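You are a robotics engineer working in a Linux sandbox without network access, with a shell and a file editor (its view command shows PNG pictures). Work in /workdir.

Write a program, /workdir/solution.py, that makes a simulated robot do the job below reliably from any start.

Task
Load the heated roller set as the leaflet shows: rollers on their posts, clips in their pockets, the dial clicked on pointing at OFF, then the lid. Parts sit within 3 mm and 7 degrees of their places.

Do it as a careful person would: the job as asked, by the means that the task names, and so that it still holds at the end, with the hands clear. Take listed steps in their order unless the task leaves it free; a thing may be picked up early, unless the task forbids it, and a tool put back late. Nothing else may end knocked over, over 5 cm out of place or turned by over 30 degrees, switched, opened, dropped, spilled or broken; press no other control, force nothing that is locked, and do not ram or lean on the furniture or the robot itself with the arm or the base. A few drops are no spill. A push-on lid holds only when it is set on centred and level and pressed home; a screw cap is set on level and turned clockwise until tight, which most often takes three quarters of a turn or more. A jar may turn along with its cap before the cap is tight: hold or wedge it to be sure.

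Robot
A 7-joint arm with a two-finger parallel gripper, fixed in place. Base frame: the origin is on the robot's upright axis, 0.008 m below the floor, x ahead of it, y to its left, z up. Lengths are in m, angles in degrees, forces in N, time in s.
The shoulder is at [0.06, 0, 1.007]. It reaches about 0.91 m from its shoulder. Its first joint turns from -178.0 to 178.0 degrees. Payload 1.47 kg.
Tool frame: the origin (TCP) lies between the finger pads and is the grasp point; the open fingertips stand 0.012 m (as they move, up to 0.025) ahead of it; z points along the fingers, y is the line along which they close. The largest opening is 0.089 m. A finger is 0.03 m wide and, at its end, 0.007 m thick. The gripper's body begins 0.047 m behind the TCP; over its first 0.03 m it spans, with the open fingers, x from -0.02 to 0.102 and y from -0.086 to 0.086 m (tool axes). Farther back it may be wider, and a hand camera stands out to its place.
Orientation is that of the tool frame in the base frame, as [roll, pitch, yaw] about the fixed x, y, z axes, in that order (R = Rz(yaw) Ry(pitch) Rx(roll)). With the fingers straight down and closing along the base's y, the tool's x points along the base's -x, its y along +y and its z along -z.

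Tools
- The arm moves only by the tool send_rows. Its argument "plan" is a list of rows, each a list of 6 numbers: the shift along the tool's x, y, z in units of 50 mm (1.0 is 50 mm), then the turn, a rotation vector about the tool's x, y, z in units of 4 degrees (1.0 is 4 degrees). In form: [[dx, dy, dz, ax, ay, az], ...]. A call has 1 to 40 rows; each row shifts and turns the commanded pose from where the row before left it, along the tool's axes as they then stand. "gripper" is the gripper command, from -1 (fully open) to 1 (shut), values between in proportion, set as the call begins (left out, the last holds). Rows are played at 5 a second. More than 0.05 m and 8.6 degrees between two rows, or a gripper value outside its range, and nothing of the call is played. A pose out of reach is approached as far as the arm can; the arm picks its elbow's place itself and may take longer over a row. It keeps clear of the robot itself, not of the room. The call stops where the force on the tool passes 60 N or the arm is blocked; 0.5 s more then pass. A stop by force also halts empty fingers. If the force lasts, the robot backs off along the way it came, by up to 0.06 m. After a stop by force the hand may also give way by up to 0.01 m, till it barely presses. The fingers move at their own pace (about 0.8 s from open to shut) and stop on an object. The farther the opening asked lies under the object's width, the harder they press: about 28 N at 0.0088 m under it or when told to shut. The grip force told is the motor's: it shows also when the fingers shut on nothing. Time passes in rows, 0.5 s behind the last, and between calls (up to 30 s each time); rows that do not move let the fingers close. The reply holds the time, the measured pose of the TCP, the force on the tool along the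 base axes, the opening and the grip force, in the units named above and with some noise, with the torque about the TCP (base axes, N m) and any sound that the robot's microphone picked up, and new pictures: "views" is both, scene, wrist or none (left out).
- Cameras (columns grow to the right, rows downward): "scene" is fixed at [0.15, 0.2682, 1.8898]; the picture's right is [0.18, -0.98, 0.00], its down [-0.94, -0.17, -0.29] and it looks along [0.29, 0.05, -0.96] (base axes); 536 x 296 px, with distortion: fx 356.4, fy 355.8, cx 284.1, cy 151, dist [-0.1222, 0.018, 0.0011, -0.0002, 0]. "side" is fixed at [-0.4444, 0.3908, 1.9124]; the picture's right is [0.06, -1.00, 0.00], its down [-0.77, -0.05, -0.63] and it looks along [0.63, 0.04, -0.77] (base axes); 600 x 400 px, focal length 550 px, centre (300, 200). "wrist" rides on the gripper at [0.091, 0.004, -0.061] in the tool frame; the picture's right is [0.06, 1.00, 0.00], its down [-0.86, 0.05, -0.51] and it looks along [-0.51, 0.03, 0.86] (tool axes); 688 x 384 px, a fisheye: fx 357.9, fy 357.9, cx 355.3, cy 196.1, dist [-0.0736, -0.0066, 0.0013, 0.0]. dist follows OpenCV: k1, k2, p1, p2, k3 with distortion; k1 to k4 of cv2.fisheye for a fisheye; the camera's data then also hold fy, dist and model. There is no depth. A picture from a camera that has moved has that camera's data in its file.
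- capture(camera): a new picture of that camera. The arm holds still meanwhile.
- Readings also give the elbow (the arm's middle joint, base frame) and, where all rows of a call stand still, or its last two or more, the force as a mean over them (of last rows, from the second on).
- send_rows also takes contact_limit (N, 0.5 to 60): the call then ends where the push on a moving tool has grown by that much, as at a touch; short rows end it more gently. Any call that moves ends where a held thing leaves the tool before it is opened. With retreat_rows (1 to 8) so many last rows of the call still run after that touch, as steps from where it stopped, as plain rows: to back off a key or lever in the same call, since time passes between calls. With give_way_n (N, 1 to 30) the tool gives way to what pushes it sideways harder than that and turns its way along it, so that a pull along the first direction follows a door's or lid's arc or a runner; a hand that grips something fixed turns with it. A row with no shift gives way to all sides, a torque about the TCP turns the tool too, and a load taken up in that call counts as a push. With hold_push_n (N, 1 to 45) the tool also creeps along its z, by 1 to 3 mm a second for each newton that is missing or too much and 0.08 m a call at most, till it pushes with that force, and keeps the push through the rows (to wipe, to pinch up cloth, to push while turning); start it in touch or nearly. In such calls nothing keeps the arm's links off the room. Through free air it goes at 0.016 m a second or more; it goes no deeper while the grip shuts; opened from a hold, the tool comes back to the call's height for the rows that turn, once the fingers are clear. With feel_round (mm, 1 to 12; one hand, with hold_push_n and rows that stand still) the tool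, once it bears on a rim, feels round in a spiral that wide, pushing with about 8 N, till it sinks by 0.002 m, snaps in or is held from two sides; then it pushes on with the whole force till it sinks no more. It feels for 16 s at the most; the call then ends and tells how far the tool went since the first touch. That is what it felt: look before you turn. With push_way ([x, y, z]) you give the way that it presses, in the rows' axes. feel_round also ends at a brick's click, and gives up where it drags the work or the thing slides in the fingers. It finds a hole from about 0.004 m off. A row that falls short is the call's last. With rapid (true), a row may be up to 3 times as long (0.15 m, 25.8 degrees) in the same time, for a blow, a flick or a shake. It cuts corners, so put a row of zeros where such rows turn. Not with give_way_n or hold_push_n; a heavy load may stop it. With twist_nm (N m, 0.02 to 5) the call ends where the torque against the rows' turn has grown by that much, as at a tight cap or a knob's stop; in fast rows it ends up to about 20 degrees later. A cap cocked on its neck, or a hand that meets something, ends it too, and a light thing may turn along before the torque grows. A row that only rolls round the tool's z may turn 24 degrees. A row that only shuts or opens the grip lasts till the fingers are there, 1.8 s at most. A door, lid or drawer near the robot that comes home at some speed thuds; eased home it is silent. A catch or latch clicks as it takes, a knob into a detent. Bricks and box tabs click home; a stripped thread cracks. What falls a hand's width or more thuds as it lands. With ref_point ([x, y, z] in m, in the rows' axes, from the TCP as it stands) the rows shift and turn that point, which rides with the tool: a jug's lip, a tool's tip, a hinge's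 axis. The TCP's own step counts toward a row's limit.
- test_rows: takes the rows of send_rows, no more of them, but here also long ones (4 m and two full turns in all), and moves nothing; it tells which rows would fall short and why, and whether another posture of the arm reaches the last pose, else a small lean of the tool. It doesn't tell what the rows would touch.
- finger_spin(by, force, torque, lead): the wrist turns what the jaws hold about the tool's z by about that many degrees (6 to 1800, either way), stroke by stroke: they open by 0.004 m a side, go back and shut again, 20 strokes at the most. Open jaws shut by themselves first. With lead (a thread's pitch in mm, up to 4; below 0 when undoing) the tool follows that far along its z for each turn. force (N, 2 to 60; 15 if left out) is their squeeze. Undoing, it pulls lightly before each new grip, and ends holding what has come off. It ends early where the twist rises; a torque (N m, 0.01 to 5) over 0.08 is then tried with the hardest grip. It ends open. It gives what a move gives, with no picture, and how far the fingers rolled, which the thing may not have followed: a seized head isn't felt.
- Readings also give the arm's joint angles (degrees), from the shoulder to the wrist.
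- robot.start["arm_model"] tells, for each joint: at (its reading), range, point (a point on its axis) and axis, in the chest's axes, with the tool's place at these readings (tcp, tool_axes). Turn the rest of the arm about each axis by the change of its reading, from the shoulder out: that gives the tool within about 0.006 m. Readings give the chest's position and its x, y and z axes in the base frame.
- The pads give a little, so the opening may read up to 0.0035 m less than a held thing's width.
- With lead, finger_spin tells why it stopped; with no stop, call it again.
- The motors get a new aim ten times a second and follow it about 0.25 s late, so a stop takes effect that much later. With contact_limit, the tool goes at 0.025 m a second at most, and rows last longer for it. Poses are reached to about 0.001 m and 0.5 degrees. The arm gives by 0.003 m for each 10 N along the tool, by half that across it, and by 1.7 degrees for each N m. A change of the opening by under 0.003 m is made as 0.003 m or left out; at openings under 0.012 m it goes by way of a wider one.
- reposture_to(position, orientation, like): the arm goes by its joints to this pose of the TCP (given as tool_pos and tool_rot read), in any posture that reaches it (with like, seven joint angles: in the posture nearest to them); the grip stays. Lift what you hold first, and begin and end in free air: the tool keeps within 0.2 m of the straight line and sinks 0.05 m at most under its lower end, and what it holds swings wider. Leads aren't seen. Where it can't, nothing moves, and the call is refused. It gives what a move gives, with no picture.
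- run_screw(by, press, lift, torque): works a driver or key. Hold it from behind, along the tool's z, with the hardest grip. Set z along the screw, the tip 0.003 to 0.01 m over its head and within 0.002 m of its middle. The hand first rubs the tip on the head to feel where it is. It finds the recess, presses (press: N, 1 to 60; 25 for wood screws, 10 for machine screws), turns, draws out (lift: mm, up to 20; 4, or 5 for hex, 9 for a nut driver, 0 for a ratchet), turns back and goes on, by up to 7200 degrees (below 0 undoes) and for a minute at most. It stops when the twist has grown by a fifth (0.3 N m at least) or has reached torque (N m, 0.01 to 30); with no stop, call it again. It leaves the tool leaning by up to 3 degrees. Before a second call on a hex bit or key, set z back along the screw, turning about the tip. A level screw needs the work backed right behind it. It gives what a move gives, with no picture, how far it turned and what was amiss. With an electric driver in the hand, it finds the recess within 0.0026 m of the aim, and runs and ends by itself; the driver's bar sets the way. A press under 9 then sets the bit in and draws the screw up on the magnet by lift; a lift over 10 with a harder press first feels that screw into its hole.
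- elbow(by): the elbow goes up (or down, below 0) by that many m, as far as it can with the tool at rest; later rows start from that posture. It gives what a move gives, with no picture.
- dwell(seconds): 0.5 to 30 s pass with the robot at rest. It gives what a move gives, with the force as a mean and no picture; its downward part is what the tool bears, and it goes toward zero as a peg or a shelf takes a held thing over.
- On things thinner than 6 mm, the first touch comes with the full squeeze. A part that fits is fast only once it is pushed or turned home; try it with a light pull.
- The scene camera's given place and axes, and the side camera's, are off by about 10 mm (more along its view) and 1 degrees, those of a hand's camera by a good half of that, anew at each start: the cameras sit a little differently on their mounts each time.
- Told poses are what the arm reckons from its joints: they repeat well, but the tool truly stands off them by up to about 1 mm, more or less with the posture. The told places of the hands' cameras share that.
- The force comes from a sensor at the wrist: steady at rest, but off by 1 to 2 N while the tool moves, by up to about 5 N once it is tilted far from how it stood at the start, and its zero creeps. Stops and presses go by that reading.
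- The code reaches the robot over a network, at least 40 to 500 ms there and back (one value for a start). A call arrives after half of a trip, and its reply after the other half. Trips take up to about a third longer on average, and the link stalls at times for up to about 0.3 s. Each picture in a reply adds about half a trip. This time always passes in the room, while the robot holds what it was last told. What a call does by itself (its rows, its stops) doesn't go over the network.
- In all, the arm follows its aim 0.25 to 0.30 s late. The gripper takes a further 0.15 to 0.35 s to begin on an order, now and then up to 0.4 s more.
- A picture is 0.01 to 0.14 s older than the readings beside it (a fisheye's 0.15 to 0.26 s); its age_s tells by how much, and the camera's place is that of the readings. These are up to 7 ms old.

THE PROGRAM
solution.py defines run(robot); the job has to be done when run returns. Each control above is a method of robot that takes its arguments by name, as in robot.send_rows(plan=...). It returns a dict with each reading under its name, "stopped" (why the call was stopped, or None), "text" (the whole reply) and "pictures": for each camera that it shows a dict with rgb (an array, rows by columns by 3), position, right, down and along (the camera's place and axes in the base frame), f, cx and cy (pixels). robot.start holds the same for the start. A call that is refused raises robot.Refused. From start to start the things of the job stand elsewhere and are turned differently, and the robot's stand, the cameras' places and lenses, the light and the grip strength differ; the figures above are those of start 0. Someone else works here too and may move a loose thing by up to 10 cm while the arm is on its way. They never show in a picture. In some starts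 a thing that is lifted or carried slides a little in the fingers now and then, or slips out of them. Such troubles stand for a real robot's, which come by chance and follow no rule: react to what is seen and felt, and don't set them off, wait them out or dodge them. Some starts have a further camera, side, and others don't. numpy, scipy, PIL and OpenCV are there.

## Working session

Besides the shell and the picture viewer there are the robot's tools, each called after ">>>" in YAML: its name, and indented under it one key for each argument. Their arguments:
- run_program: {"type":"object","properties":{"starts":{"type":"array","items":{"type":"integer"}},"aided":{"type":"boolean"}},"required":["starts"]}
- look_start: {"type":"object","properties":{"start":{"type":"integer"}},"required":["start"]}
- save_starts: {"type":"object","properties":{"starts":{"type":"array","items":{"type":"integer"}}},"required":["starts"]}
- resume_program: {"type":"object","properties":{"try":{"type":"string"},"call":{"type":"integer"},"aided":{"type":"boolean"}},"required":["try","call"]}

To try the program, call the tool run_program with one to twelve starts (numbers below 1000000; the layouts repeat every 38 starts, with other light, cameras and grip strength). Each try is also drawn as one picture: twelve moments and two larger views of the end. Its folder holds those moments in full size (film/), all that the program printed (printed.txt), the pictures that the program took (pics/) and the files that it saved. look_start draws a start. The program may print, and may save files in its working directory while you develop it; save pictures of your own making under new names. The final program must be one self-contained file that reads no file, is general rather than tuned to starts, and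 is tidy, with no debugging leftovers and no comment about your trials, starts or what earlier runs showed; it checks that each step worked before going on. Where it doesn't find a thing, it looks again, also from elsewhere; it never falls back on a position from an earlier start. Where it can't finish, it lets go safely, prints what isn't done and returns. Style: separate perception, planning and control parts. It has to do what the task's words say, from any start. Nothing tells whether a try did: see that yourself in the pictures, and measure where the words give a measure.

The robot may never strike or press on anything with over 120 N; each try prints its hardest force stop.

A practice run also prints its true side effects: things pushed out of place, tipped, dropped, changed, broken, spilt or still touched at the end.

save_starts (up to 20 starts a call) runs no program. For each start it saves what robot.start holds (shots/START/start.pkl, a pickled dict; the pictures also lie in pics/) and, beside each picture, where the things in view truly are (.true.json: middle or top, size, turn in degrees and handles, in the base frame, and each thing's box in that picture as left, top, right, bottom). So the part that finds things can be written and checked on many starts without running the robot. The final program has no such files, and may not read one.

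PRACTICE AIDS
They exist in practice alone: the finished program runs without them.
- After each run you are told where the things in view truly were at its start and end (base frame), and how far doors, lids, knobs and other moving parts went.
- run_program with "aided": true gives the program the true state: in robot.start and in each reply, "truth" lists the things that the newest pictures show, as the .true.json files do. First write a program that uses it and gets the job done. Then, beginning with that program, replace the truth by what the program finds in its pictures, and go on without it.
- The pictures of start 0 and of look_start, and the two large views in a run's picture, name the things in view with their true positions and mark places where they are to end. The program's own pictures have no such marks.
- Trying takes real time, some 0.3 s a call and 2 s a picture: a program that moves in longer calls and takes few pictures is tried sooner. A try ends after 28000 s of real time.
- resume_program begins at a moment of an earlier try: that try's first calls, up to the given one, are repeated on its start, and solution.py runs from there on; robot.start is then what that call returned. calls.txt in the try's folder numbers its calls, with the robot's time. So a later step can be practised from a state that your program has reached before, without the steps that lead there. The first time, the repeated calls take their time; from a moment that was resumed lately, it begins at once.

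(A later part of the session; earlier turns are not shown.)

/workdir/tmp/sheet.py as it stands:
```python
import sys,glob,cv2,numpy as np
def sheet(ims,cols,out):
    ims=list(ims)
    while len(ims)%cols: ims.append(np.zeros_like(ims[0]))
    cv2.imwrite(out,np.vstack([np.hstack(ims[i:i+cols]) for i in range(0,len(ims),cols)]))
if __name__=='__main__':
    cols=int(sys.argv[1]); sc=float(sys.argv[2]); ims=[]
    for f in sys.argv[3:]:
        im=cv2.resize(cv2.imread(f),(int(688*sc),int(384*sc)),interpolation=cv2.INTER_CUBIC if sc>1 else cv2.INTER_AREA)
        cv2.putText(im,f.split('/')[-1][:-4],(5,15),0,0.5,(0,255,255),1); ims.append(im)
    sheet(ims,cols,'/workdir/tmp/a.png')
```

>>> run_program:
  starts: [1,2,4,18]
  aided: true

```text
start 1: the program ran to its end; ended at 39 s after 22 calls; force stops 0; side effects: none; picture: runs/006_start1/film.png
truly, at the start (base frame, m): roller heater middle [0.655, 0.197, 0.791], turned -36.0 degrees; large heated roller middle [0.605, 0.47, 0.778], turned -147.0 degrees; large heated roller middle [0.404, 0.337, 0.778], turned -22.0 degrees; large heated roller middle [0.635, 0.002, 0.778], turned 173.0 degrees; large heated roller middle [0.686, -0.038, 0.778], turned -61.0 degrees; medium heated roller middle [0.558, 0.068, 0.778], turned 117.0 degrees; medium heated roller middle [0.746, -0.028, 0.778], turned -55.0 degrees; medium heated roller middle [0.781, 0.023, 0.778], turned -90.0 degrees; medium heated roller middle [0.517, 0.448, 0.778], turned -3.0 degrees; small heated roller middle [0.519, 0.391, 0.778], turned -89.0 degrees; small heated roller middle [0.601, 0.39, 0.778], turned -89.0 degrees; small heated roller middle [0.883, 0.138, 0.778], turned 13.0 degrees; small heated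 roller middle [0.466, 0.18, 0.778], turned -126.0 degrees; white roller clip middle [0.354, 0.395, 0.766], turned 165.0 degrees; white roller clip middle [0.304, 0.44, 0.766], turned -51.0 degrees; white roller clip middle [0.463, 0.483, 0.766], turned 97.0 degrees
truly, at the end (base frame, m): roller heater middle [0.655, 0.197, 0.791], turned -36.0 degrees; large heated roller middle [0.605, 0.47, 0.778], turned -147.0 degrees; large heated roller middle [0.404, 0.337, 0.778], turned -22.0 degrees; large heated roller middle [0.635, 0.002, 0.778], turned 173.0 degrees; large heated roller middle [0.686, -0.038, 0.778], turned -61.0 degrees; medium heated roller middle [0.558, 0.068, 0.778], turned 117.0 degrees; medium heated roller middle [0.746, -0.028, 0.778], turned -55.0 degrees; medium heated roller middle [0.781, 0.023, 0.778], turned -90.0 degrees; medium heated roller middle [0.517, 0.448, 0.778], turned -3.0 degrees; small heated roller middle [0.519, 0.391, 0.778], turned -89.0 degrees; small heated roller middle [0.601, 0.39, 0.778], turned -89.0 degrees; small heated roller middle [0.883, 0.138, 0.778], turned 13.0 degrees; small heated roller middle [0.466, 0.18, 0.778], turned -126.0 degrees; white roller clip middle [0.354, 0.395, 0.766], turned 165.0 degrees; white roller clip middle [0.304, 0.44, 0.766], turned -51.0 degrees; white roller clip middle [0.463, 0.483, 0.766], turned 97.0 degrees
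3 err [-0.1  0.1  0.2] [0. 0. 0.] None 1.8 [70.0, -29.0, -53.4, 105.2, -22.9, 92.7, -160.7] [0.0, 0.0, -0.2] 0.0888
repost [ 18. -31.   0. 125.   0.  71.  -0.] [18.1, -30.6, 0.3, 124.7, -0.1, 71.0, 0.1] 5.8
7 err [-0.  -0.1  0.4] [-0.2 -0.1 -0. ] None 8.5 [17.6, 17.8, 0.8, 80.0, -0.1, 62.1, 0.1] [0.3, -0.2, 0.2] 0.0888
11 err [0.  0.1 0.1] [ 0.1 -0.1  0.2] None 12.2 [35.9, 0.7, 20.5, 115.7, -0.6, 33.6, 0.3] [0.5, -0.2, 0.4] 0.0888
19 err [-0.7  0.1 -0.5] [0.3 0.3 0.1] None 17.5 [-3.1, 0.7, -16.6, 115.6, -0.1, 34.1, 0.1] [0.3, -0.2, 0.3] 0.0888
10 err [-0.2  0.6  1.5] [-0.1  0.1  0.1] None 21.0 [22.4, 33.2, -2.9, 70.9, -8.4, 77.9, 103.5] [0.0, -0.1, 0.1] 0.0888
12 err [-0.1 -0.4 -0.4] [ 0.1 -0.3 -0.2] None 24.9 [19.3, 2.2, -3.7, 134.1, -52.0, 6.0, 57.6] [0.5, -0.1, 0.5] 0.0888
12 err [ 0.7  0.2 -0.7] [-0.3 -0.1 -0. ] None 28.8 [5.1, 32.4, 16.1, 74.5, 1.5, 72.6, -80.2] [0.0, -0.1, 0.1] 0.0888
9 err [ 0.  -0.4  0.2] [ 0.2 -0.1 -0. ] None 32.2 [2.2, 42.6, 25.6, 61.0, -11.2, 87.8, -144.1] [0.0, 0.1, -0.1] 0.0888
1 err [0.  0.  0.1] [0. 0. 0.] None 33.5 [2.2, 42.6, 25.6, 61.0, -11.2, 87.8, -144.1] [0.0, -0.1, -0.2] 0.0888
[0.646  0.1985 0.9493] [179.8, -10.1, 168.3]
1 err [0. 0. 0.] [0. 0. 0.] None 34.6 [2.2, 42.6, 25.6, 61.0, -11.2, 87.8, -144.1] [0.1, 0.0, -0.1] 0.0888
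[0.646  0.1985 0.9493] [179.8, -10.1, 168.3]
1 err [0. 0. 0.] [0. 0. 0.] None 35.7 [2.2, 42.6, 25.6, 61.0, -11.2, 87.8, -144.1] [0.1, 0.1, -0.1] 0.0888
[0.646  0.1985 0.9493] [179.8, -10.1, 168.3]
1 err [-0.5  0.   0. ] [0. 0. 0.] None 36.8 [2.2, 42.6, 25.6, 61.0, -11.2, 87.8, -144.1] [0.1, 0.1, -0.1] 0.0888
[0.646  0.1985 0.9493] [179.8, -10.1, 168.3]
1 err [ 0.6  0.5 -0.3] [0. 0. 0.] None 37.8 [2.4, 42.9, 25.6, 60.5, -11.3, 88.1, -144.2] [0.0, 0.0, 0.0] 0.0888
[0.6471 0.199  0.949 ] [179.8, -10.1, 168.3]
1 err [-0.5  0.   0.2] [0. 0. 0.] None 38.9 [2.4, 42.9, 25.6, 60.5, -11.3, 88.1, -144.2] [0.0, 0.1, 0.0] 0.0888
[0.6471 0.199  0.9492] [179.8, -10.1, 168.3]

start 2: the program ran to its end; ended at 36 s after 22 calls; force stops 0; side effects: none; picture: runs/006_start2/film.png
truly, at the start (base frame, m): roller heater middle [0.454, -0.113, 0.784], turned -167.0 degrees; large heated roller middle [0.518, 0.048, 0.769], turned 127.0 degrees; large heated roller middle [0.336, 0.096, 0.769], turned -166.0 degrees; large heated roller middle [0.48, -0.287, 0.769], turned 146.0 degrees; large heated roller middle [0.357, -0.401, 0.769], turned -87.0 degrees; medium heated roller middle [0.303, -0.35, 0.769], turned 90.0 degrees; medium heated roller middle [0.385, -0.349, 0.769], turned -115.0 degrees; medium heated roller middle [0.316, 0.023, 0.769], turned -137.0 degrees; medium heated roller middle [0.471, -0.389, 0.769], turned -116.0 degrees; small heated roller middle [0.422, 0.042, 0.769], turned -140.0 degrees; small heated roller middle [0.555, 0.092, 0.769], turned -126.0 degrees; small heated roller middle [0.427, -0.277, 0.769], turned 173.0 degrees; small heated roller middle [0.418, 0.129, 0.769], turned 156.0 degrees; white roller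 clip middle [0.433, 0.22, 0.756], turned -98.0 degrees; white roller clip middle [0.378, 0.227, 0.756], turned -99.0 degrees; white roller clip middle [0.487, 0.105, 0.756], turned -88.0 degrees
truly, at the end (base frame, m): roller heater middle [0.454, -0.113, 0.784], turned -167.0 degrees; large heated roller middle [0.518, 0.048, 0.769], turned 127.0 degrees; large heated roller middle [0.336, 0.096, 0.769], turned -166.0 degrees; large heated roller middle [0.48, -0.287, 0.769], turned 146.0 degrees; large heated roller middle [0.357, -0.401, 0.769], turned -87.0 degrees; medium heated roller middle [0.303, -0.35, 0.769], turned 90.0 degrees; medium heated roller middle [0.385, -0.349, 0.769], turned -115.0 degrees; medium heated roller middle [0.316, 0.023, 0.769], turned -137.0 degrees; medium heated roller middle [0.471, -0.389, 0.769], turned -116.0 degrees; small heated roller middle [0.422, 0.042, 0.769], turned -140.0 degrees; small heated roller middle [0.555, 0.092, 0.769], turned -126.0 degrees; small heated roller middle [0.427, -0.277, 0.769], turned 173.0 degrees; small heated roller middle [0.418, 0.129, 0.769], turned 156.0 degrees; white roller clip middle [0.433, 0.22, 0.756], turned -98.0 degrees; white roller clip middle [0.378, 0.227, 0.756], turned -99.0 degrees; white roller clip middle [0.487, 0.105, 0.756], turned -88.0 degrees
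4 err [-0.7  0.2 -0.2] [0. 0. 0.] None 2.0 [-45.7, 2.4, -1.6, 89.0, 0.1, 88.6, 132.7] [0.2, -0.1, 0.0] 0.0888
repost [-16. -31.   0. 125.   0.  71.  -0.] [-15.0, -30.6, -0.7, 124.8, -0.5, 70.9, 0.5] 5.5
2 err [-0.1 -0.4  0.4] [-0.1 -0.1 -0.2] None 7.2 [-14.9, -25.6, -1.0, 127.4, -0.4, 58.1, 0.4] [0.5, 0.1, -0.1] 0.0888
8 err [-1.2 -0.  -0.9] [0.3 0.1 0.2] None 10.3 [8.1, -27.8, 13.0, 142.0, 10.5, 35.6, -7.7] [0.4, -0.2, 0.0] 0.0888
14 err [ 2.6 -1.  -1.6] [-0.2  0.2  0.3] None 14.6 [-36.9, -27.3, -15.7, 141.4, -13.0, 35.7, 9.4] [0.4, 0.2, 0.0] 0.0888
9 err [0.8 0.4 0.6] [-0.  -0.2  0. ] None 17.9 [-39.6, -10.7, 25.1, 128.5, -6.1, 63.4, 103.9] [-0.1, 0.0, -0.2] 0.0888
12 err [-0.   0.3  0.2] [ 0.  -0.1 -0.4] None 21.8 [-15.9, -49.5, 1.8, 177.9, -27.5, 13.6, 36.7] [0.8, 0.1, 0.1] 0.0888
12 err [0.2 0.5 0.4] [-0.  -0.1  0.2] None 25.8 [47.4, -24.5, -60.1, 130.6, -13.1, 60.2, -68.6] [0.0, 0.2, 0.0] 0.0888
9 err [-0.4 -0.7 -0.7] [ 0.1 -0.2 -0.3] None 29.3 [69.6, -31.2, -77.7, 123.6, -24.6, 73.7, -128.7] [0.0, 0.1, 0.1] 0.0888
1 err [0. 0. 0.] [0. 0. 0.] None 30.6 [69.6, -31.2, -77.7, 123.7, -24.6, 73.7, -128.7] [0.0, 0.0, 0.1] 0.0888
[ 0.4472 -0.1071  0.9413] [-180.0, -10.2, 133.7]
1 err [0. 0. 0.] [0. 0. 0.] None 31.7 [69.6, -31.2, -77.7, 123.7, -24.6, 73.7, -128.7] [0.0, 0.2, 0.1] 0.0888
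[ 0.4472 -0.1071  0.9413] [-180.0, -10.2, 133.7]
1 err [0. 0. 0.] [0. 0. 0.] None 32.8 [69.6, -31.2, -77.7, 123.6, -24.6, 73.7, -128.7] [-0.1, 0.1, 0.3] 0.0888
[ 0.4472 -0.1071  0.9413] [-180.0, -10.2, 133.7]
1 err [-0.5  0.   0. ] [0. 0. 0.] None 33.9 [69.6, -31.2, -77.7, 123.7, -24.6, 73.7, -128.7] [0.0, 0.3, 0.0] 0.0888
[ 0.4472 -0.1071  0.9413] [-180.0, -10.2, 133.7]
1 err [-0.5  0.   0. ] [0. 0. 0.] None 35.0 [69.6, -31.2, -77.7, 123.7, -24.6, 73.7, -128.7] [0.0, 0.4, 0.1] 0.0888
[ 0.4472 -0.1071  0.9413] [-180.0, -10.2, 133.7]
1 err [0.7 0.6 0. ] [0. 0. 0.] None 36.1 [69.9, -31.1, -77.9, 123.5, -24.5, 73.7, -128.6] [-0.2, -0.1, 0.1] 0.0888
[ 0.4484 -0.1065  0.9413] [-180.0, -10.2, 133.7]

start 4: the program ran to its end; ended at 41 s after 22 calls; force stops 0; side effects: none; picture: runs/006_start4/film.png
truly, at the start (base frame, m): roller heater middle [0.544, 0.297, 0.786], turned -41.0 degrees; large heated roller middle [0.465, 0.161, 0.772], turned -55.0 degrees; large heated roller middle [0.644, 0.143, 0.772], turned 143.0 degrees; large heated roller middle [0.526, 0.108, 0.772], turned -81.0 degrees; large heated roller middle [0.642, 0.05, 0.772], turned 67.0 degrees; medium heated roller middle [0.704, 0.205, 0.772], turned -52.0 degrees; medium heated roller middle [0.434, 0.44, 0.772], turned 42.0 degrees; medium heated roller middle [0.602, 0.011, 0.772], turned -119.0 degrees; medium heated roller middle [0.439, 0.539, 0.772], turned -25.0 degrees; small heated roller middle [0.278, 0.47, 0.772], turned -84.0 degrees; small heated roller middle [0.285, 0.431, 0.772], turned -91.0 degrees; small heated roller middle [0.344, 0.425, 0.772], turned 61.0 degrees; small heated roller middle [0.325, 0.307, 0.772], turned 105.0 degrees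; white roller clip middle [0.197, 0.49, 0.759], turned 37.0 degrees; white roller clip middle [0.213, 0.557, 0.759], turned 65.0 degrees; white roller clip middle [0.318, 0.601, 0.759], turned 16.0 degrees
truly, at the end (base frame, m): roller heater middle [0.544, 0.297, 0.786], turned -41.0 degrees; large heated roller middle [0.465, 0.161, 0.772], turned -55.0 degrees; large heated roller middle [0.644, 0.143, 0.772], turned 143.0 degrees; large heated roller middle [0.526, 0.108, 0.772], turned -81.0 degrees; large heated roller middle [0.642, 0.05, 0.772], turned 67.0 degrees; medium heated roller middle [0.704, 0.205, 0.772], turned -52.0 degrees; medium heated roller middle [0.434, 0.44, 0.772], turned 42.0 degrees; medium heated roller middle [0.602, 0.011, 0.772], turned -119.0 degrees; medium heated roller middle [0.439, 0.539, 0.772], turned -25.0 degrees; small heated roller middle [0.278, 0.47, 0.772], turned -84.0 degrees; small heated roller middle [0.285, 0.431, 0.772], turned -91.0 degrees; small heated roller middle [0.344, 0.425, 0.772], turned 61.0 degrees; small heated roller middle [0.325, 0.307, 0.772], turned 105.0 degrees; white roller clip middle [0.197, 0.49, 0.759], turned 37.0 degrees; white roller clip middle [0.213, 0.557, 0.759], turned 65.0 degrees; white roller clip middle [0.318, 0.601, 0.759], turned 16.0 degrees
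3 err [-0.4  0.   0.5] [0. 0. 0.] None 1.9 [80.2, -37.2, -60.9, 101.1, -32.2, 97.8, -159.8] [0.3, 0.0, -0.2] 0.0889
repost [ 32. -31.   0. 125.   0.  71.  -0.] [32.2, -30.6, -0.6, 124.8, -0.2, 71.0, 0.0] 6.0
6 err [ 0.9 -0.6  0.4] [ 0.3 -0.1 -0.1] None 8.6 [31.3, 5.3, 0.3, 96.5, -0.4, 58.0, 0.4] [0.5, 0.0, 0.1] 0.0889
10 err [-0.9  0.   2.3] [-0.2 -0.1 -0. ] None 12.3 [48.8, 0.5, 20.9, 115.5, -0.1, 33.9, 0.2] [0.2, 0.5, 0.0] 0.0889
19 err [ 0.3  0.  -1.6] [-0.1 -0.2  0.2] None 17.9 [10.9, 0.7, -17.5, 116.0, 0.6, 33.2, -0.7] [0.3, 0.5, -0.1] 0.0889
10 err [0.9 0.5 1.5] [ 0.2 -0.1 -0. ] None 21.6 [33.3, 20.6, 0.5, 90.7, -10.5, 71.4, 105.8] [-0.2, 0.3, -0.2] 0.0889
12 err [ 0.3  0.2 -0.3] [-0.3  0.1 -0.4] None 25.8 [28.4, -7.3, -0.9, 145.1, -56.6, 4.4, 61.4] [0.3, 0.9, 0.0] 0.0889
12 err [-0.4 -0.1 -0.2] [ 0.   0.2 -0.1] None 30.1 [58.5, 21.7, -34.6, 94.1, 23.5, 68.7, -94.3] [0.2, 0.3, -0.1] 0.0889
9 err [0.5 0.4 0.5] [ 0.1 -0.1  0.2] None 33.6 [48.3, 27.7, -23.8, 84.4, 15.2, 79.7, -159.6] [0.2, 0.1, -0.1] 0.0889
1 err [0. 0. 0.] [ 0.   0.1 -0.1] None 35.2 [48.3, 27.7, -23.8, 84.4, 15.2, 79.6, -159.6] [0.1, 0.1, 0.0] 0.0889
[0.5353 0.2972 0.9445] [179.9, -10.0, -178.4]
1 err [0. 0. 0.] [0. 0. 0.] None 36.4 [48.3, 27.7, -23.8, 84.4, 15.2, 79.6, -159.6] [0.2, 0.1, 0.0] 0.0889
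[0.5353 0.2972 0.9445] [179.9, -10.0, -178.4]
1 err [0. 0. 0.] [0. 0. 0.] None 37.6 [48.3, 27.7, -23.8, 84.4, 15.2, 79.6, -159.6] [0.2, 0.0, -0.1] 0.0889
[0.5353 0.2972 0.9445] [179.9, -10.0, -178.4]
1 err [-0.5  0.   0. ] [0. 0. 0.] None 38.8 [48.3, 27.7, -23.8, 84.4, 15.2, 79.6, -159.6] [0.3, 0.1, -0.1] 0.0889
[0.5353 0.2972 0.9445] [179.9, -10.0, -178.4]
1 err [ 0.2 -0.6  0.1] [ 0.  -0.1 -0. ] None 40.0 [48.2, 27.8, -23.8, 84.3, 15.3, 79.7, -159.7] [-0.1, 0.0, -0.2] 0.0889
[0.536  0.2966 0.9446] [179.9, -10.1, -178.4]
1 err [0.3 0.9 0.2] [0. 0. 0.] None 41.2 [48.1, 28.0, -23.7, 84.0, 15.3, 79.8, -159.6] [-0.2, 0.2, -0.4] 0.0889
[0.5368 0.2975 0.9448] [179.9, -10.1, -178.4]

start 18: the program ran to its end; ended at 37 s after 22 calls; force stops 0; side effects: none; picture: runs/006_start18/film.png
truly, at the start (base frame, m): roller heater middle [0.452, 0.438, 0.791], turned 125.0 degrees; large heated roller middle [0.273, 0.566, 0.777], turned -178.0 degrees; large heated roller middle [0.591, 0.181, 0.777], turned 46.0 degrees; large heated roller middle [0.321, 0.621, 0.777], turned 137.0 degrees; large heated roller middle [0.248, 0.474, 0.777], turned -144.0 degrees; medium heated roller middle [0.418, 0.144, 0.777], turned -32.0 degrees; medium heated roller middle [0.153, 0.445, 0.777], turned -58.0 degrees; medium heated roller middle [0.242, 0.338, 0.777], turned -173.0 degrees; medium heated roller middle [0.6, 0.305, 0.777], turned 3.0 degrees; small heated roller middle [0.227, 0.638, 0.777], turned -32.0 degrees; small heated roller middle [0.462, 0.131, 0.777], turned -25.0 degrees; small heated roller middle [0.468, 0.19, 0.777], turned 46.0 degrees; small heated roller middle [0.395, 0.239, 0.777], turned -115.0 degrees; white roller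 clip middle [0.051, 0.536, 0.763], turned 154.0 degrees; white roller clip middle [0.178, 0.563, 0.763], turned 16.0 degrees; white roller clip middle [0.161, 0.612, 0.763], turned -114.0 degrees
truly, at the end (base frame, m): roller heater middle [0.452, 0.438, 0.791], turned 125.0 degrees; large heated roller middle [0.273, 0.566, 0.777], turned -178.0 degrees; large heated roller middle [0.591, 0.181, 0.777], turned 46.0 degrees; large heated roller middle [0.321, 0.621, 0.777], turned 137.0 degrees; large heated roller middle [0.248, 0.474, 0.777], turned -144.0 degrees; medium heated roller middle [0.418, 0.144, 0.777], turned -32.0 degrees; medium heated roller middle [0.153, 0.445, 0.777], turned -58.0 degrees; medium heated roller middle [0.242, 0.338, 0.777], turned -173.0 degrees; medium heated roller middle [0.6, 0.305, 0.777], turned 3.0 degrees; small heated roller middle [0.227, 0.638, 0.777], turned -32.0 degrees; small heated roller middle [0.462, 0.131, 0.777], turned -25.0 degrees; small heated roller middle [0.468, 0.19, 0.777], turned 46.0 degrees; small heated roller middle [0.395, 0.239, 0.777], turned -115.0 degrees; white roller clip middle [0.051, 0.536, 0.763], turned 154.0 degrees; white roller clip middle [0.178, 0.563, 0.763], turned 16.0 degrees; white roller clip middle [0.161, 0.612, 0.763], turned -114.0 degrees
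3 err [ 0.  -0.2  0.2] [0. 0. 0.] None 1.8 [81.9, -15.2, 0.9, 107.6, 0.2, 87.7, -97.3] [-0.3, -0.1, 0.1] 0.0887
repost [ 48. -31.   0. 125.   0.  71.  -0.] [48.8, -30.7, -0.5, 124.8, -0.2, 70.9, 0.3] 4.6
6 err [-0.3  1.   0.1] [0.3 0.1 0. ] None 7.2 [47.7, 9.6, 0.7, 91.1, -0.5, 59.4, 0.5] [-0.3, 0.3, -0.1] 0.0887
10 err [-1.4 -1.9  0.4] [-0.  -0.1  0.4] None 10.6 [64.0, 0.2, 22.4, 116.1, -0.3, 33.6, -0.1] [0.3, 0.2, 0.1] 0.0887
19 err [ 0.1 -0.8 -2.1] [-0.2  0.4  0. ] None 15.9 [27.4, 0.9, -17.4, 115.4, 1.0, 34.1, -0.9] [0.1, 0.2, 0.1] 0.0887
10 err [ 1.6  1.1 -1.1] [-0.3 -0.2 -0.3] None 19.4 [53.5, 24.5, -4.0, 84.7, -8.8, 72.9, 104.6] [-0.7, 0.4, 0.3] 0.0887
12 err [-0.1 -0.   0.2] [0.1 0.2 0.1] None 23.4 [49.4, -4.7, -4.2, 141.4, -53.2, 6.1, 58.1] [0.2, 0.0, -0.1] 0.0887
12 err [-0.3 -0.5  0.3] [-0.3 -0.3  0. ] None 27.2 [62.0, 23.7, -20.0, 87.6, 19.4, 70.4, -91.3] [0.0, -0.3, 0.1] 0.0887
9 err [-0.2  0.4  0.8] [ 0.1  0.1 -0.1] None 30.5 [54.4, 30.3, -10.7, 77.7, 10.0, 81.4, -155.6] [-0.3, 0.6, 0.3] 0.0887
1 err [ 0.   0.  -0.1] [0. 0. 0.] None 31.8 [54.4, 30.3, -10.7, 77.7, 10.0, 81.4, -155.6] [-0.3, 0.6, 0.0] 0.0887
[0.4431 0.4355 0.9497] [179.9, -9.9, -161.9]
1 err [0. 0. 0.] [0. 0. 0.] None 32.9 [54.4, 30.3, -10.7, 77.7, 10.0, 81.4, -155.6] [-0.3, 0.5, 0.1] 0.0887
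[0.4431 0.4355 0.9497] [179.9, -9.9, -161.9]
1 err [0. 0. 0.] [0. 0. 0.] None 34.0 [54.4, 30.3, -10.7, 77.7, 10.0, 81.4, -155.6] [-0.3, 0.6, 0.0] 0.0887
[0.4431 0.4355 0.9497] [179.9, -9.9, -161.9]
1 err [ 0.7  0.1 -0.3] [0. 0. 0.] None 35.0 [54.3, 30.5, -10.7, 77.5, 10.0, 81.5, -155.7] [-0.5, 0.4, 0.4] 0.0887
[0.4443 0.4356 0.9494] [179.9, -9.9, -161.9]
1 err [-0.6  0.   0.1] [0. 0. 0.] None 36.1 [54.3, 30.5, -10.7, 77.5, 10.0, 81.5, -155.7] [-0.6, 0.5, 0.3] 0.0887
[0.4442 0.4356 0.9495] [179.9, -9.9, -161.9]
1 err [ 0.6  0.  -0.2] [0. 0. 0.] None 37.2 [54.2, 30.6, -10.7, 77.2, 10.0, 81.6, -155.7] [-0.4, 0.5, 0.4] 0.0887
[0.4453 0.4356 0.9493] [179.9, -9.9, -161.9]
```

```bash
cd /workdir; python3 tmp/sheet.py 3 .85 $(for s in 1 2 4 18; do ls runs/006_start$s/pics/*wrist.png | sed -n '2,4p'; done)
```

```text
(no output)
```

View /workdir/tmp/a.png

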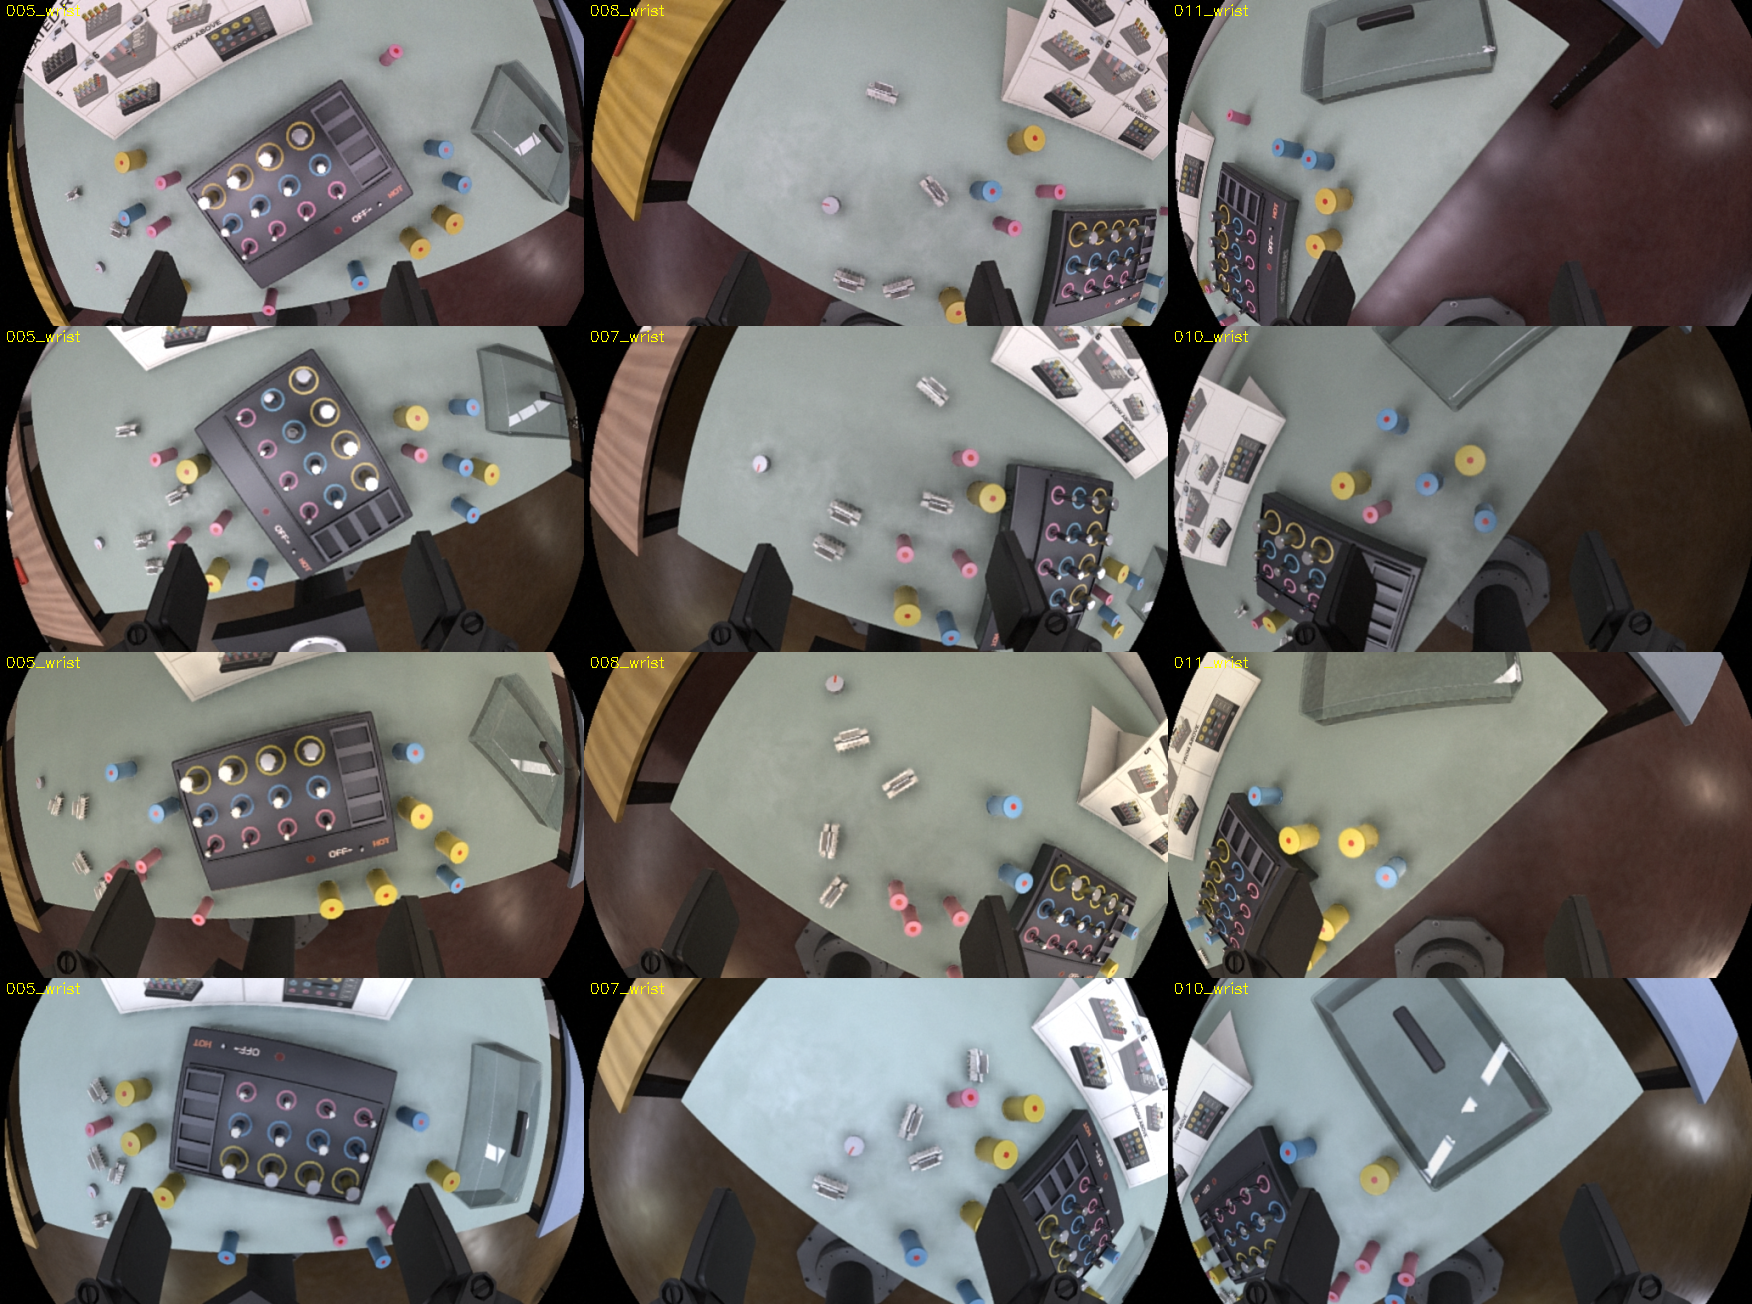

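```bash
cd /workdir; cat > dev/cam0.py <<'E'
import numpy as np, cv2, pickle, glob
from scipy.spatial.transform import Rotation as Rot
from scipy.optimize import least_squares
np.set_printoptions(precision=3,suppress=True,linewidth=200)
def pose(R=np.eye(3),p=(0,0,0)):
    T=np.eye(4); T[:3,:3]=R; T[:3,3]=p; return T
def rot(ax,a): return Rot.from_euler(ax,a,degrees=True).as_matrix()
def apply(T,P): return np.asarray(P)@T[:3,:3].T+T[:3,3]
class View:
    def __init__(s,pic):
        s.rgb=pic['rgb']; R=np.array([pic['right'],pic['down'],pic['along']]).T
        s.told=pose(Rot.from_matrix(R).as_matrix(),pic['position']); s.T=s.told.copy()
        s.f=np.array([pic['f'],pic.get('fy',pic['f'])]); s.c=np.array([pic['cx'],pic['cy']]); s.k=np.array(pic['dist'])
    def project(s,P,T=None):
        T=s.T if T is None else T
        q=(np.asarray(P)-T[:3,3])@T[:3,:3]
        r=np.hypot(q[...,0],q[...,1])+1e-12; t=np.arctan2(r,q[...,2]); t2=t*t
        d=t*(1+t2*(s.k[0]+t2*(s.k[1]+t2*(s.k[2]+t2*s.k[3]))))
        return q[...,:2]*(d/r)[...,None]*s.f+s.c
    def ortho(s,F,xs,ys):
        X,Y=np.meshgrid(xs,ys); px=s.project(apply(F,np.dstack([X,Y,0*X]))).astype(np.float32)
        return cv2.remap(s.rgb,px[...,0],px[...,1],cv2.INTER_CUBIC)
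def load(f): return View(pickle.load(open(f,'rb'))[1]['pictures']['wrist'])
def grid(im,xs,ys,step=.02):
    im=im.copy()
    for v in np.arange(-.2,.2,step):
        i=np.argmin(abs(xs-v)); j=np.argmin(abs(ys-v))
        if 0<i<len(xs)-1: im[::4,i]=(0,255,0); cv2.putText(im,str(round(v*1000)),(i,12),0,.4,(255,255,0))
        if 0<j<len(ys)-1: im[j,::4]=(0,255,0); cv2.putText(im,str(round(v*1000)),(0,j),0,.4,(255,255,0))
    return im
E
cat > tmp/t.py <<'E'
import sys; sys.path.insert(0,'dev')
from cam0 import *
v=load('runs/006_start4/04_heater.pkl')
xs=np.arange(-.15,.15,.0003); ys=np.arange(.11,-.11,-.0003)
cv2.imwrite('tmp/a.png',grid(v.ortho(pose(rot('z',-41),[.544,.297,.742+.040]),xs,ys),xs,ys)[...,::-1])
E
python3 tmp/t.py
```

```text
(no output)
```

View /workdir/tmp/a.png

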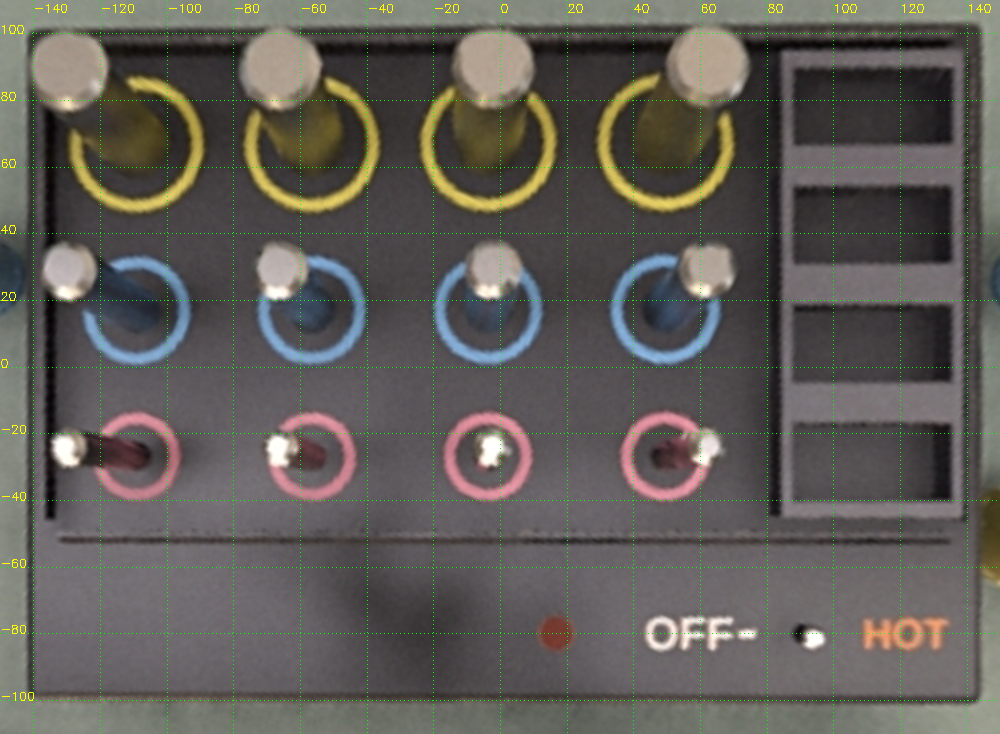

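```bash
mkdir -p /workdir/src; cd /workdir; cat > dev/ba.py <<'E'
import sys; sys.path.insert(0,'dev')
from cam0 import *
from scipy.ndimage import gaussian_filter1d
def sample(img,px): 
    px=px.astype(np.float32); return cv2.remap(img,px[...,0],px[...,1],cv2.INTER_LINEAR,borderMode=cv2.BORDER_REPLICATE)
def twist(x): return pose(Rot.from_rotvec(x[3:]).as_matrix(),x[:3])
A=np.linspace(0,2*np.pi,28,endpoint=False); U=np.c_[np.cos(A),np.sin(A),0*A]; TG=np.c_[-np.sin(A),np.cos(A),0*A]
def rings(g):
    xs=-.108+g[0]*np.arange(4); ys=[.066,g[1],g[2]]
    return np.vstack([np.array([x,y,0])+U*g[3+k] for k,y in enumerate(ys) for x in xs])
N=np.tile(U,(12,1)); T=np.tile(TG,(12,1)); K=np.repeat(np.arange(3),4*len(A))
def measure(v,H,P,L):
    d=np.arange(-L-.004,L+.0041,.0003); W=apply(H,P[:,None]+N[:,None]*d[:,None]); px=v.project(W)
    c=sample(v.rgb.astype(np.float32),px); R,G,B=c[...,0],c[...,1],c[...,2]
    ch=np.where(K[:,None]==0,np.minimum(R,G)-B,np.where(K[:,None]==1,B-R,R-G))
    f=-gaussian_filter1d(c.mean(2)*(L<.003)+ch,4,axis=1,order=2); f[:,abs(d)>L]=-9
    i=f.argmax(1); r=np.arange(len(P)); a,b,e=f[r,i-1],f[r,i],f[r,i+1]
    off=d[i]+.0003*.5*(a-e)/(a-2*b+e-1e-9)
    ok=(ch[r,i]>28)&(a>-9)&(e>-9)&(b>(1.5 if L<.003 else .5))&(px.min((1,2))>0)&(px[...,1].max(1)<383)
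    if L<.003:
        l=c.mean(2); ok&=abs(l[r,i-11]-l[r,i+11])<.25*(l[r,i]-l[r,i-11])
    q=v.project(apply(H,P+N*off[:,None])); t=v.project(apply(H,P+N*off[:,None]+T*1e-4))-q; t/=np.linalg.norm(t,axis=1)[:,None]
    return ok,q[ok],np.c_[t[:,1],-t[:,0]][ok]
def ba(files,c,yaw,zt,s):
    vs=[load(f) for f in files]
    x=np.r_[np.zeros(6),c[0],c[1],zt+.04*s,yaw,.0525,.016,-.027,.0187,.0147,.0117]
    HH=lambda x: pose(rot('z',x[9])*s,x[6:9])
    for L in [.009,.009,.006,.004,.002,.0015,.0015]:
        for v in vs: v.T=v.told@twist(x[:6])
        M=[measure(v,HH(x),rings(x[10:]),L) for v in vs]
        def res(y,sp=False):
            P=apply(HH(y),rings(y[10:] if L<.003 else x[10:])); D=twist(y[:6])
            o=[((v.project(P[m[0]],v.told@D)-m[1])*m[2]).sum(1) for v,m in zip(vs,M)]
            return o if sp else np.concatenate(o)
        x=least_squares(res,x,loss='cauchy',f_scale=L*400,x_scale=np.r_[[.001]*9,.1,[.001]*6]).x
    for v in vs: v.T=v.told@twist(x[:6])
    print('he',x[:3]*1000,np.degrees(x[3:6]),'pos',(x[6:9]-[*c,zt])*1000,x[9].round(2),'g',x[10:]*1000)
    print([(len(r),round(float(np.median(abs(r))),2)) for r in res(x,True) if len(r)])
    return vs,HH(x),twist(x[:6])
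if __name__=='__main__':
    import json
    out={}
    for s in [0,1,2,4,18]:
        t=json.load(open(f'shots/{s}/pics/000_scene.true.json'))['things'][0]
        fs=sorted(glob.glob(f'runs/006_start{s}/*.pkl')) if s else sorted(glob.glob('runs/004_start0/0[0-5]*.pkl')+glob.glob('runs/004_start0/11*.pkl')+glob.glob('runs/005_start0/*shaft.pkl'))
        vs,H,D=ba(fs,t['centre'][:2],t['yaw'],t['foot_top_z'][0],(t['size'][0]+t['size'][1])/.4822)
        out[s]=(fs,H,D)
    pickle.dump(out,open('tmp/ba.pkl','wb'))
E
time python3 dev/ba.py
```

```text
he [-5.683 -1.538  9.692] [-0.06  -0.001  0.252] pos [ 0.671 -3.036 44.868] -26.83 g [ 51.529  17.397 -25.392  17.934  14.079  11.148]
[(244, 0.13), (256, 0.12), (268, 0.06), (200, 0.11), (106, 0.06), (52, 0.24), (249, 0.1), (217, 0.12), (91, 0.43), (78, 0.12), (128, 0.34), (164, 0.13)]
he [  9.598   1.846 -12.9  ] [ 0.827  0.216 -0.441] pos [-0.819  0.485 43.576] -36.36 g [ 51.818  17.045 -25.986  18.046  14.147  11.186]
[(226, 0.27), (66, 0.28), (187, 0.13), (277, 0.27), (255, 0.36), (245, 0.13), (265, 0.21)]
he [ 2.315  0.433 -5.583] [-0.156  0.113 -0.118] pos [-2.378  1.676 46.775] -166.98 g [ 51.399  17.537 -25.117  17.876  14.014  11.1  ]
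[(263, 0.07), (188, 0.08), (148, 0.08), (274, 0.13), (263, 0.09), (268, 0.07), (266, 0.09)]
he [ 2.134 -2.24   3.807] [-0.598 -0.594 -0.292] pos [-0.633 -1.761 43.78 ] -40.7 g [ 51.452  17.464 -25.27   17.911  14.039  11.116]
[(228, 0.13), (162, 0.1), (155, 0.09), (274, 0.07), (266, 0.1), (242, 0.07), (267, 0.07)]
he [5.586 1.312 8.344] [-0.265 -0.531 -0.414] pos [ 0.999  1.796 45.586] 125.34 g [ 51.48   17.433 -25.276  17.918  14.04   11.137]
[(225, 0.12), (108, 0.12), (133, 0.1), (211, 0.17), (235, 0.13), (243, 0.12), (264, 0.16)]
real	0m2.884s
user	0m5.141s
sys	0m0.128s
```

```bash
cd /workdir; python3 - <<'E'
s=open('dev/ba.py').read()
s=s.replace(".0187,.0147,.0117]",".0179,.0140,.0111,0,0,0,0,0]").replace(".0525,.016,-.027,",".0515,.0155,-.0273,").replace("xs=-.108+","xs=-.1067+").replace("ys=[.066,","ys=[.064,").replace("zt+.04*s","zt+.044*s")
s=s.replace("    for L in [.009,.009,.006,.004,.002,.0015,.0015]:","    f0,c0,k0=vs[0].f.copy(),vs[0].c.copy(),vs[0].k.copy()\n    for L in [.009,.009,.006,.004,.004,.002,.002,.0015,.0015]:")
s=s.replace("            o=[((v","            for v in vs: v.f=f0*(1+y[16])*[1,1+y[20]]; v.c=c0+y[17:19]*1000; v.k=k0+[y[19],0,0,0]\n            o=[((v")
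s=s.replace("else np.concatenate(o)","else np.concatenate(o+[y[16:]*(1 if L<.003 and FREE else 1e3)]*20)").replace("[.001]*6]","[.001]*11]").replace("A=np.lin","FREE=len(sys.argv)>1\nA=np.lin")
open('dev/ba.py','w').write(s)
E
python3 dev/ba.py 1; python3 dev/ba.py
```

```text
he [  0.701  37.975 -59.465] [-0.216 -1.155  0.28 ] pos [ -8.109  -0.891 122.662] -29.15 g [1936.283  620.946 1796.527 -383.998 -112.087   11.1     -0.       0.      -0.       0.      -0.   ]
[]
he [  8.189  -4.772 -16.445] [-0.8   -0.104  1.566] pos [-5.687 -2.147 48.992] -37.49 g [ 591.153 1196.912 -620.325  635.093  223.233   11.1     -0.      -0.      -0.      -0.       0.   ]
[]
he [ 2.987  0.083 -9.475] [-0.268 -0.074 -0.18 ] pos [ 3.646  6.66  45.979] -167.67 g [ 202.015 -218.83  1008.976  610.056  266.403   11.1      0.       0.      -0.       0.      -0.   ]
[]
he [  8.926   3.736 -12.991] [ 0.54  -1.757 -0.407] pos [-6.008  5.078 41.714] -41.59 g [  47362.207    6102.019 -110745.552  -29562.317   28108.992      11.1         0.          0.          0.          0.         -0.   ]
[]
he [11.139  0.173 11.681] [-0.571 -1.706 -0.794] pos [-2.494  4.993 48.006] 127.98 g [  -25.245 -2432.712 -4880.353  2174.558  -556.862    11.1       0.       -0.       -0.        0.       -0.   ]
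[]
he [  0.701  37.975 -59.465] [-0.216 -1.155  0.28 ] pos [ -8.109  -0.891 122.662] -29.15 g [1936.283  620.946 1796.527 -383.998 -112.087   11.1     -0.       0.      -0.       0.      -0.   ]
[]
he [  8.189  -4.772 -16.445] [-0.8   -0.104  1.566] pos [-5.687 -2.147 48.992] -37.49 g [ 591.153 1196.912 -620.325  635.093  223.233   11.1     -0.      -0.      -0.      -0.       0.   ]
[]
he [ 2.987  0.083 -9.475] [-0.268 -0.074 -0.18 ] pos [ 3.646  6.66  45.979] -167.67 g [ 202.015 -218.83  1008.976  610.056  266.403   11.1      0.       0.      -0.       0.      -0.   ]
[]
he [  8.926   3.736 -12.991] [ 0.54  -1.757 -0.407] pos [-6.008  5.078 41.714] -41.59 g [  47362.207    6102.019 -110745.552  -29562.317   28108.992      11.1         0.          0.          0.          0.         -0.   ]
[]
he [11.139  0.173 11.681] [-0.571 -1.706 -0.794] pos [-2.494  4.993 48.006] 127.98 g [  -25.245 -2432.712 -4880.353  2174.558  -556.862    11.1       0.       -0.       -0.        0.       -0.   ]
[]
```

```bash
cd /workdir; python3 - <<'E'
s=open('dev/ba.py').read()
s=s.replace("else 1e3)]*20)","else 1e3)]*20+[(y[10:16]-x[10:16])*100])")
open('dev/ba.py','w').write(s)
E
python3 dev/ba.py 1; python3 dev/ba.py
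```

```text
he [-5.742 -1.515 10.094] [-0.186  0.276  0.268] pos [ 0.351 -0.662 44.777] -26.84 g [ 51.545  15.44  -27.336  17.931  14.075  11.144  -1.329   1.549   0.856   0.554   0.054]
[(242, 0.13), (255, 0.09), (267, 0.07), (200, 0.08), (105, 0.08), (51, 0.2), (248, 0.08), (220, 0.1), (91, 0.28), (78, 0.15), (131, 0.3), (166, 0.15)]
he [  9.132   1.751 -12.505] [ 0.852  0.801 -0.488] pos [-0.427  2.111 43.743] -36.33 g [ 51.521  15.342 -27.485  17.939  14.07   11.128   2.997   3.104  -0.46   -2.701   2.086]
[(221, 0.17), (197, 0.09), (192, 0.11), (277, 0.25), (254, 0.3), (242, 0.15), (265, 0.22)]
he [ 2.253  0.464 -6.026] [-0.252  0.226 -0.123] pos [-0.468 -0.093 46.786] -166.97 g [ 51.447  15.498 -27.193  17.891  14.026  11.11    0.499   0.599   0.568   0.344   0.13 ]
[(262, 0.07), (190, 0.06), (148, 0.06), (272, 0.14), (263, 0.09), (270, 0.07), (266, 0.09)]
he [ 1.984 -2.244  2.811] [-0.649 -0.297 -0.321] pos [-0.359  0.664 43.829] -40.66 g [ 51.489  15.45  -27.32   17.92   14.049  11.125   2.896   1.589   0.28   -1.577   0.119]
[(229, 0.08), (177, 0.07), (154, 0.09), (273, 0.06), (267, 0.09), (244, 0.07), (266, 0.08)]
he [5.467 1.479 8.558] [-0.273 -0.255 -0.435] pos [ 0.084 -0.613 45.463] 125.37 g [ 51.51   15.389 -27.364  17.936  14.051  11.145  -0.351   1.449   0.279   0.688  -1.572]
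[(222, 0.09), (123, 0.08), (133, 0.1), (212, 0.18), (235, 0.11), (244, 0.12), (263, 0.15)]
he [-5.697 -1.533  9.762] [-0.086  0.045  0.253] pos [ 0.396 -0.632 44.846] -26.83 g [ 51.532  15.404 -27.383  17.933  14.078  11.147  -0.102   0.241   0.175  -0.098  -0.068]
[(244, 0.13), (256, 0.11), (268, 0.06), (199, 0.1), (105, 0.06), (52, 0.23), (249, 0.09), (217, 0.12), (90, 0.42), (78, 0.11), (127, 0.34), (165, 0.14)]
he [ 10.029   1.836 -11.71 ] [ 0.805  0.157 -0.443] pos [-0.492  2.353 43.543] -36.37 g [ 51.615  15.24  -27.639  17.97   14.085  11.147  -0.041   0.226   0.064  -0.094   0.091]
[(227, 0.41), (200, 0.08), (190, 0.11), (277, 0.26), (257, 0.4), (243, 0.12), (265, 0.2)]
he [ 2.315  0.431 -5.606] [-0.168  0.116 -0.119] pos [-0.572 -0.059 46.777] -166.98 g [ 51.402  15.535 -27.122  17.878  14.015  11.1     0.013   0.022   0.061   0.012   0.033]
[(262, 0.07), (189, 0.08), (147, 0.07), (272, 0.13), (263, 0.09), (269, 0.07), (266, 0.09)]
he [ 2.146 -2.239  3.81 ] [-0.614 -0.577 -0.294] pos [-0.312  0.594 43.795] -40.7 g [ 51.449  15.471 -27.262  17.912  14.039  11.116   0.026   0.121   0.087  -0.      0.043]
[(231, 0.12), (174, 0.1), (155, 0.1), (273, 0.07), (266, 0.1), (242, 0.07), (267, 0.07)]
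he [5.608 1.328 8.405] [-0.254 -0.525 -0.415] pos [ 0.075 -0.508 45.575] 125.34 g [ 51.472  15.441 -27.264  17.915  14.039  11.136   0.008   0.067  -0.034   0.005  -0.067]
[(225, 0.13), (122, 0.09), (133, 0.1), (210, 0.17), (234, 0.13), (242, 0.12), (264, 0.16)]
```

```bash
cd /workdir; cat > dev/xsec.py <<'E'
import sys; sys.path.insert(0,'dev')
from ba import *
B=pickle.load(open('tmp/ba.pkl','rb'))
def views(s,fs=None):
    f,H,D=B[s]; H=H.copy(); H[:3,:3]*=.9713
    vs=[load(x) for x in (fs or f)]
    for v in vs: v.T=v.told@D
    return vs,H
def xsec(vs,H,ax,rng,us,zs):
    Uu,Z=np.meshgrid(us,zs); acc=np.zeros(Z.shape+(3,)); rs=np.random.RandomState(1)
    for v in vs:
        m=0; ok=True
        for t in np.linspace(*rng,9):
            P=np.dstack([t+0*Z,Uu,Z] if ax=='x' else [Uu,t+0*Z,Z]); px=v.project(apply(H,P))
            m=m+np.log(sample(v.rgb.astype(np.float32).mean(2),px)+10)/9; ok=ok&(px.min(2)>0)&(px[...,1]<383)
        d=np.linalg.norm(apply(H,P).mean((0,1))-v.T[:3,3])
        if d>.3: continue
        gy,gx=np.gradient(cv2.GaussianBlur(m,(0,0),1.5)); g=np.hypot(gx,gy)
        e=cv2.Canny((gx*1e4).astype(np.int16),(gy*1e4).astype(np.int16),60,80,L2gradient=True)>0
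        acc+=(e*ok*np.clip(g*60,0,1))[...,None]*np.array(cv2.cvtColor(np.uint8([[[rs.randint(180),150,255]]]),cv2.COLOR_HSV2RGB)[0,0])
    return grid(np.clip(acc,0,255).astype(np.uint8),us,zs,.005)
if __name__=='__main__':
    vs,H=views(0); zs=np.arange(.02,-.008,-.0001)
    a=xsec(vs,H,'x',(.1,.12),np.arange(-.06,.11,.0001)[:1700],zs)
    b=xsec(vs,H,'y',(-.033,-.022),np.arange(.075,.16,.0001)[:850],zs)
    c=xsec(vs,H,'x',(-.02,.01),np.arange(-.115,-.03,.0001)[:850],zs)
    zs=np.arange(.055,.03,-.0001)
    d=xsec(vs,H,'x',(.0485,.0495),np.arange(-.06,.11,.0001)[:1700],zs)
    cv2.imwrite('tmp/a.png',np.vstack([a,np.hstack([b,c]),d])[...,::-1])
E
python3 dev/xsec.py
```

```text
(no output)
```

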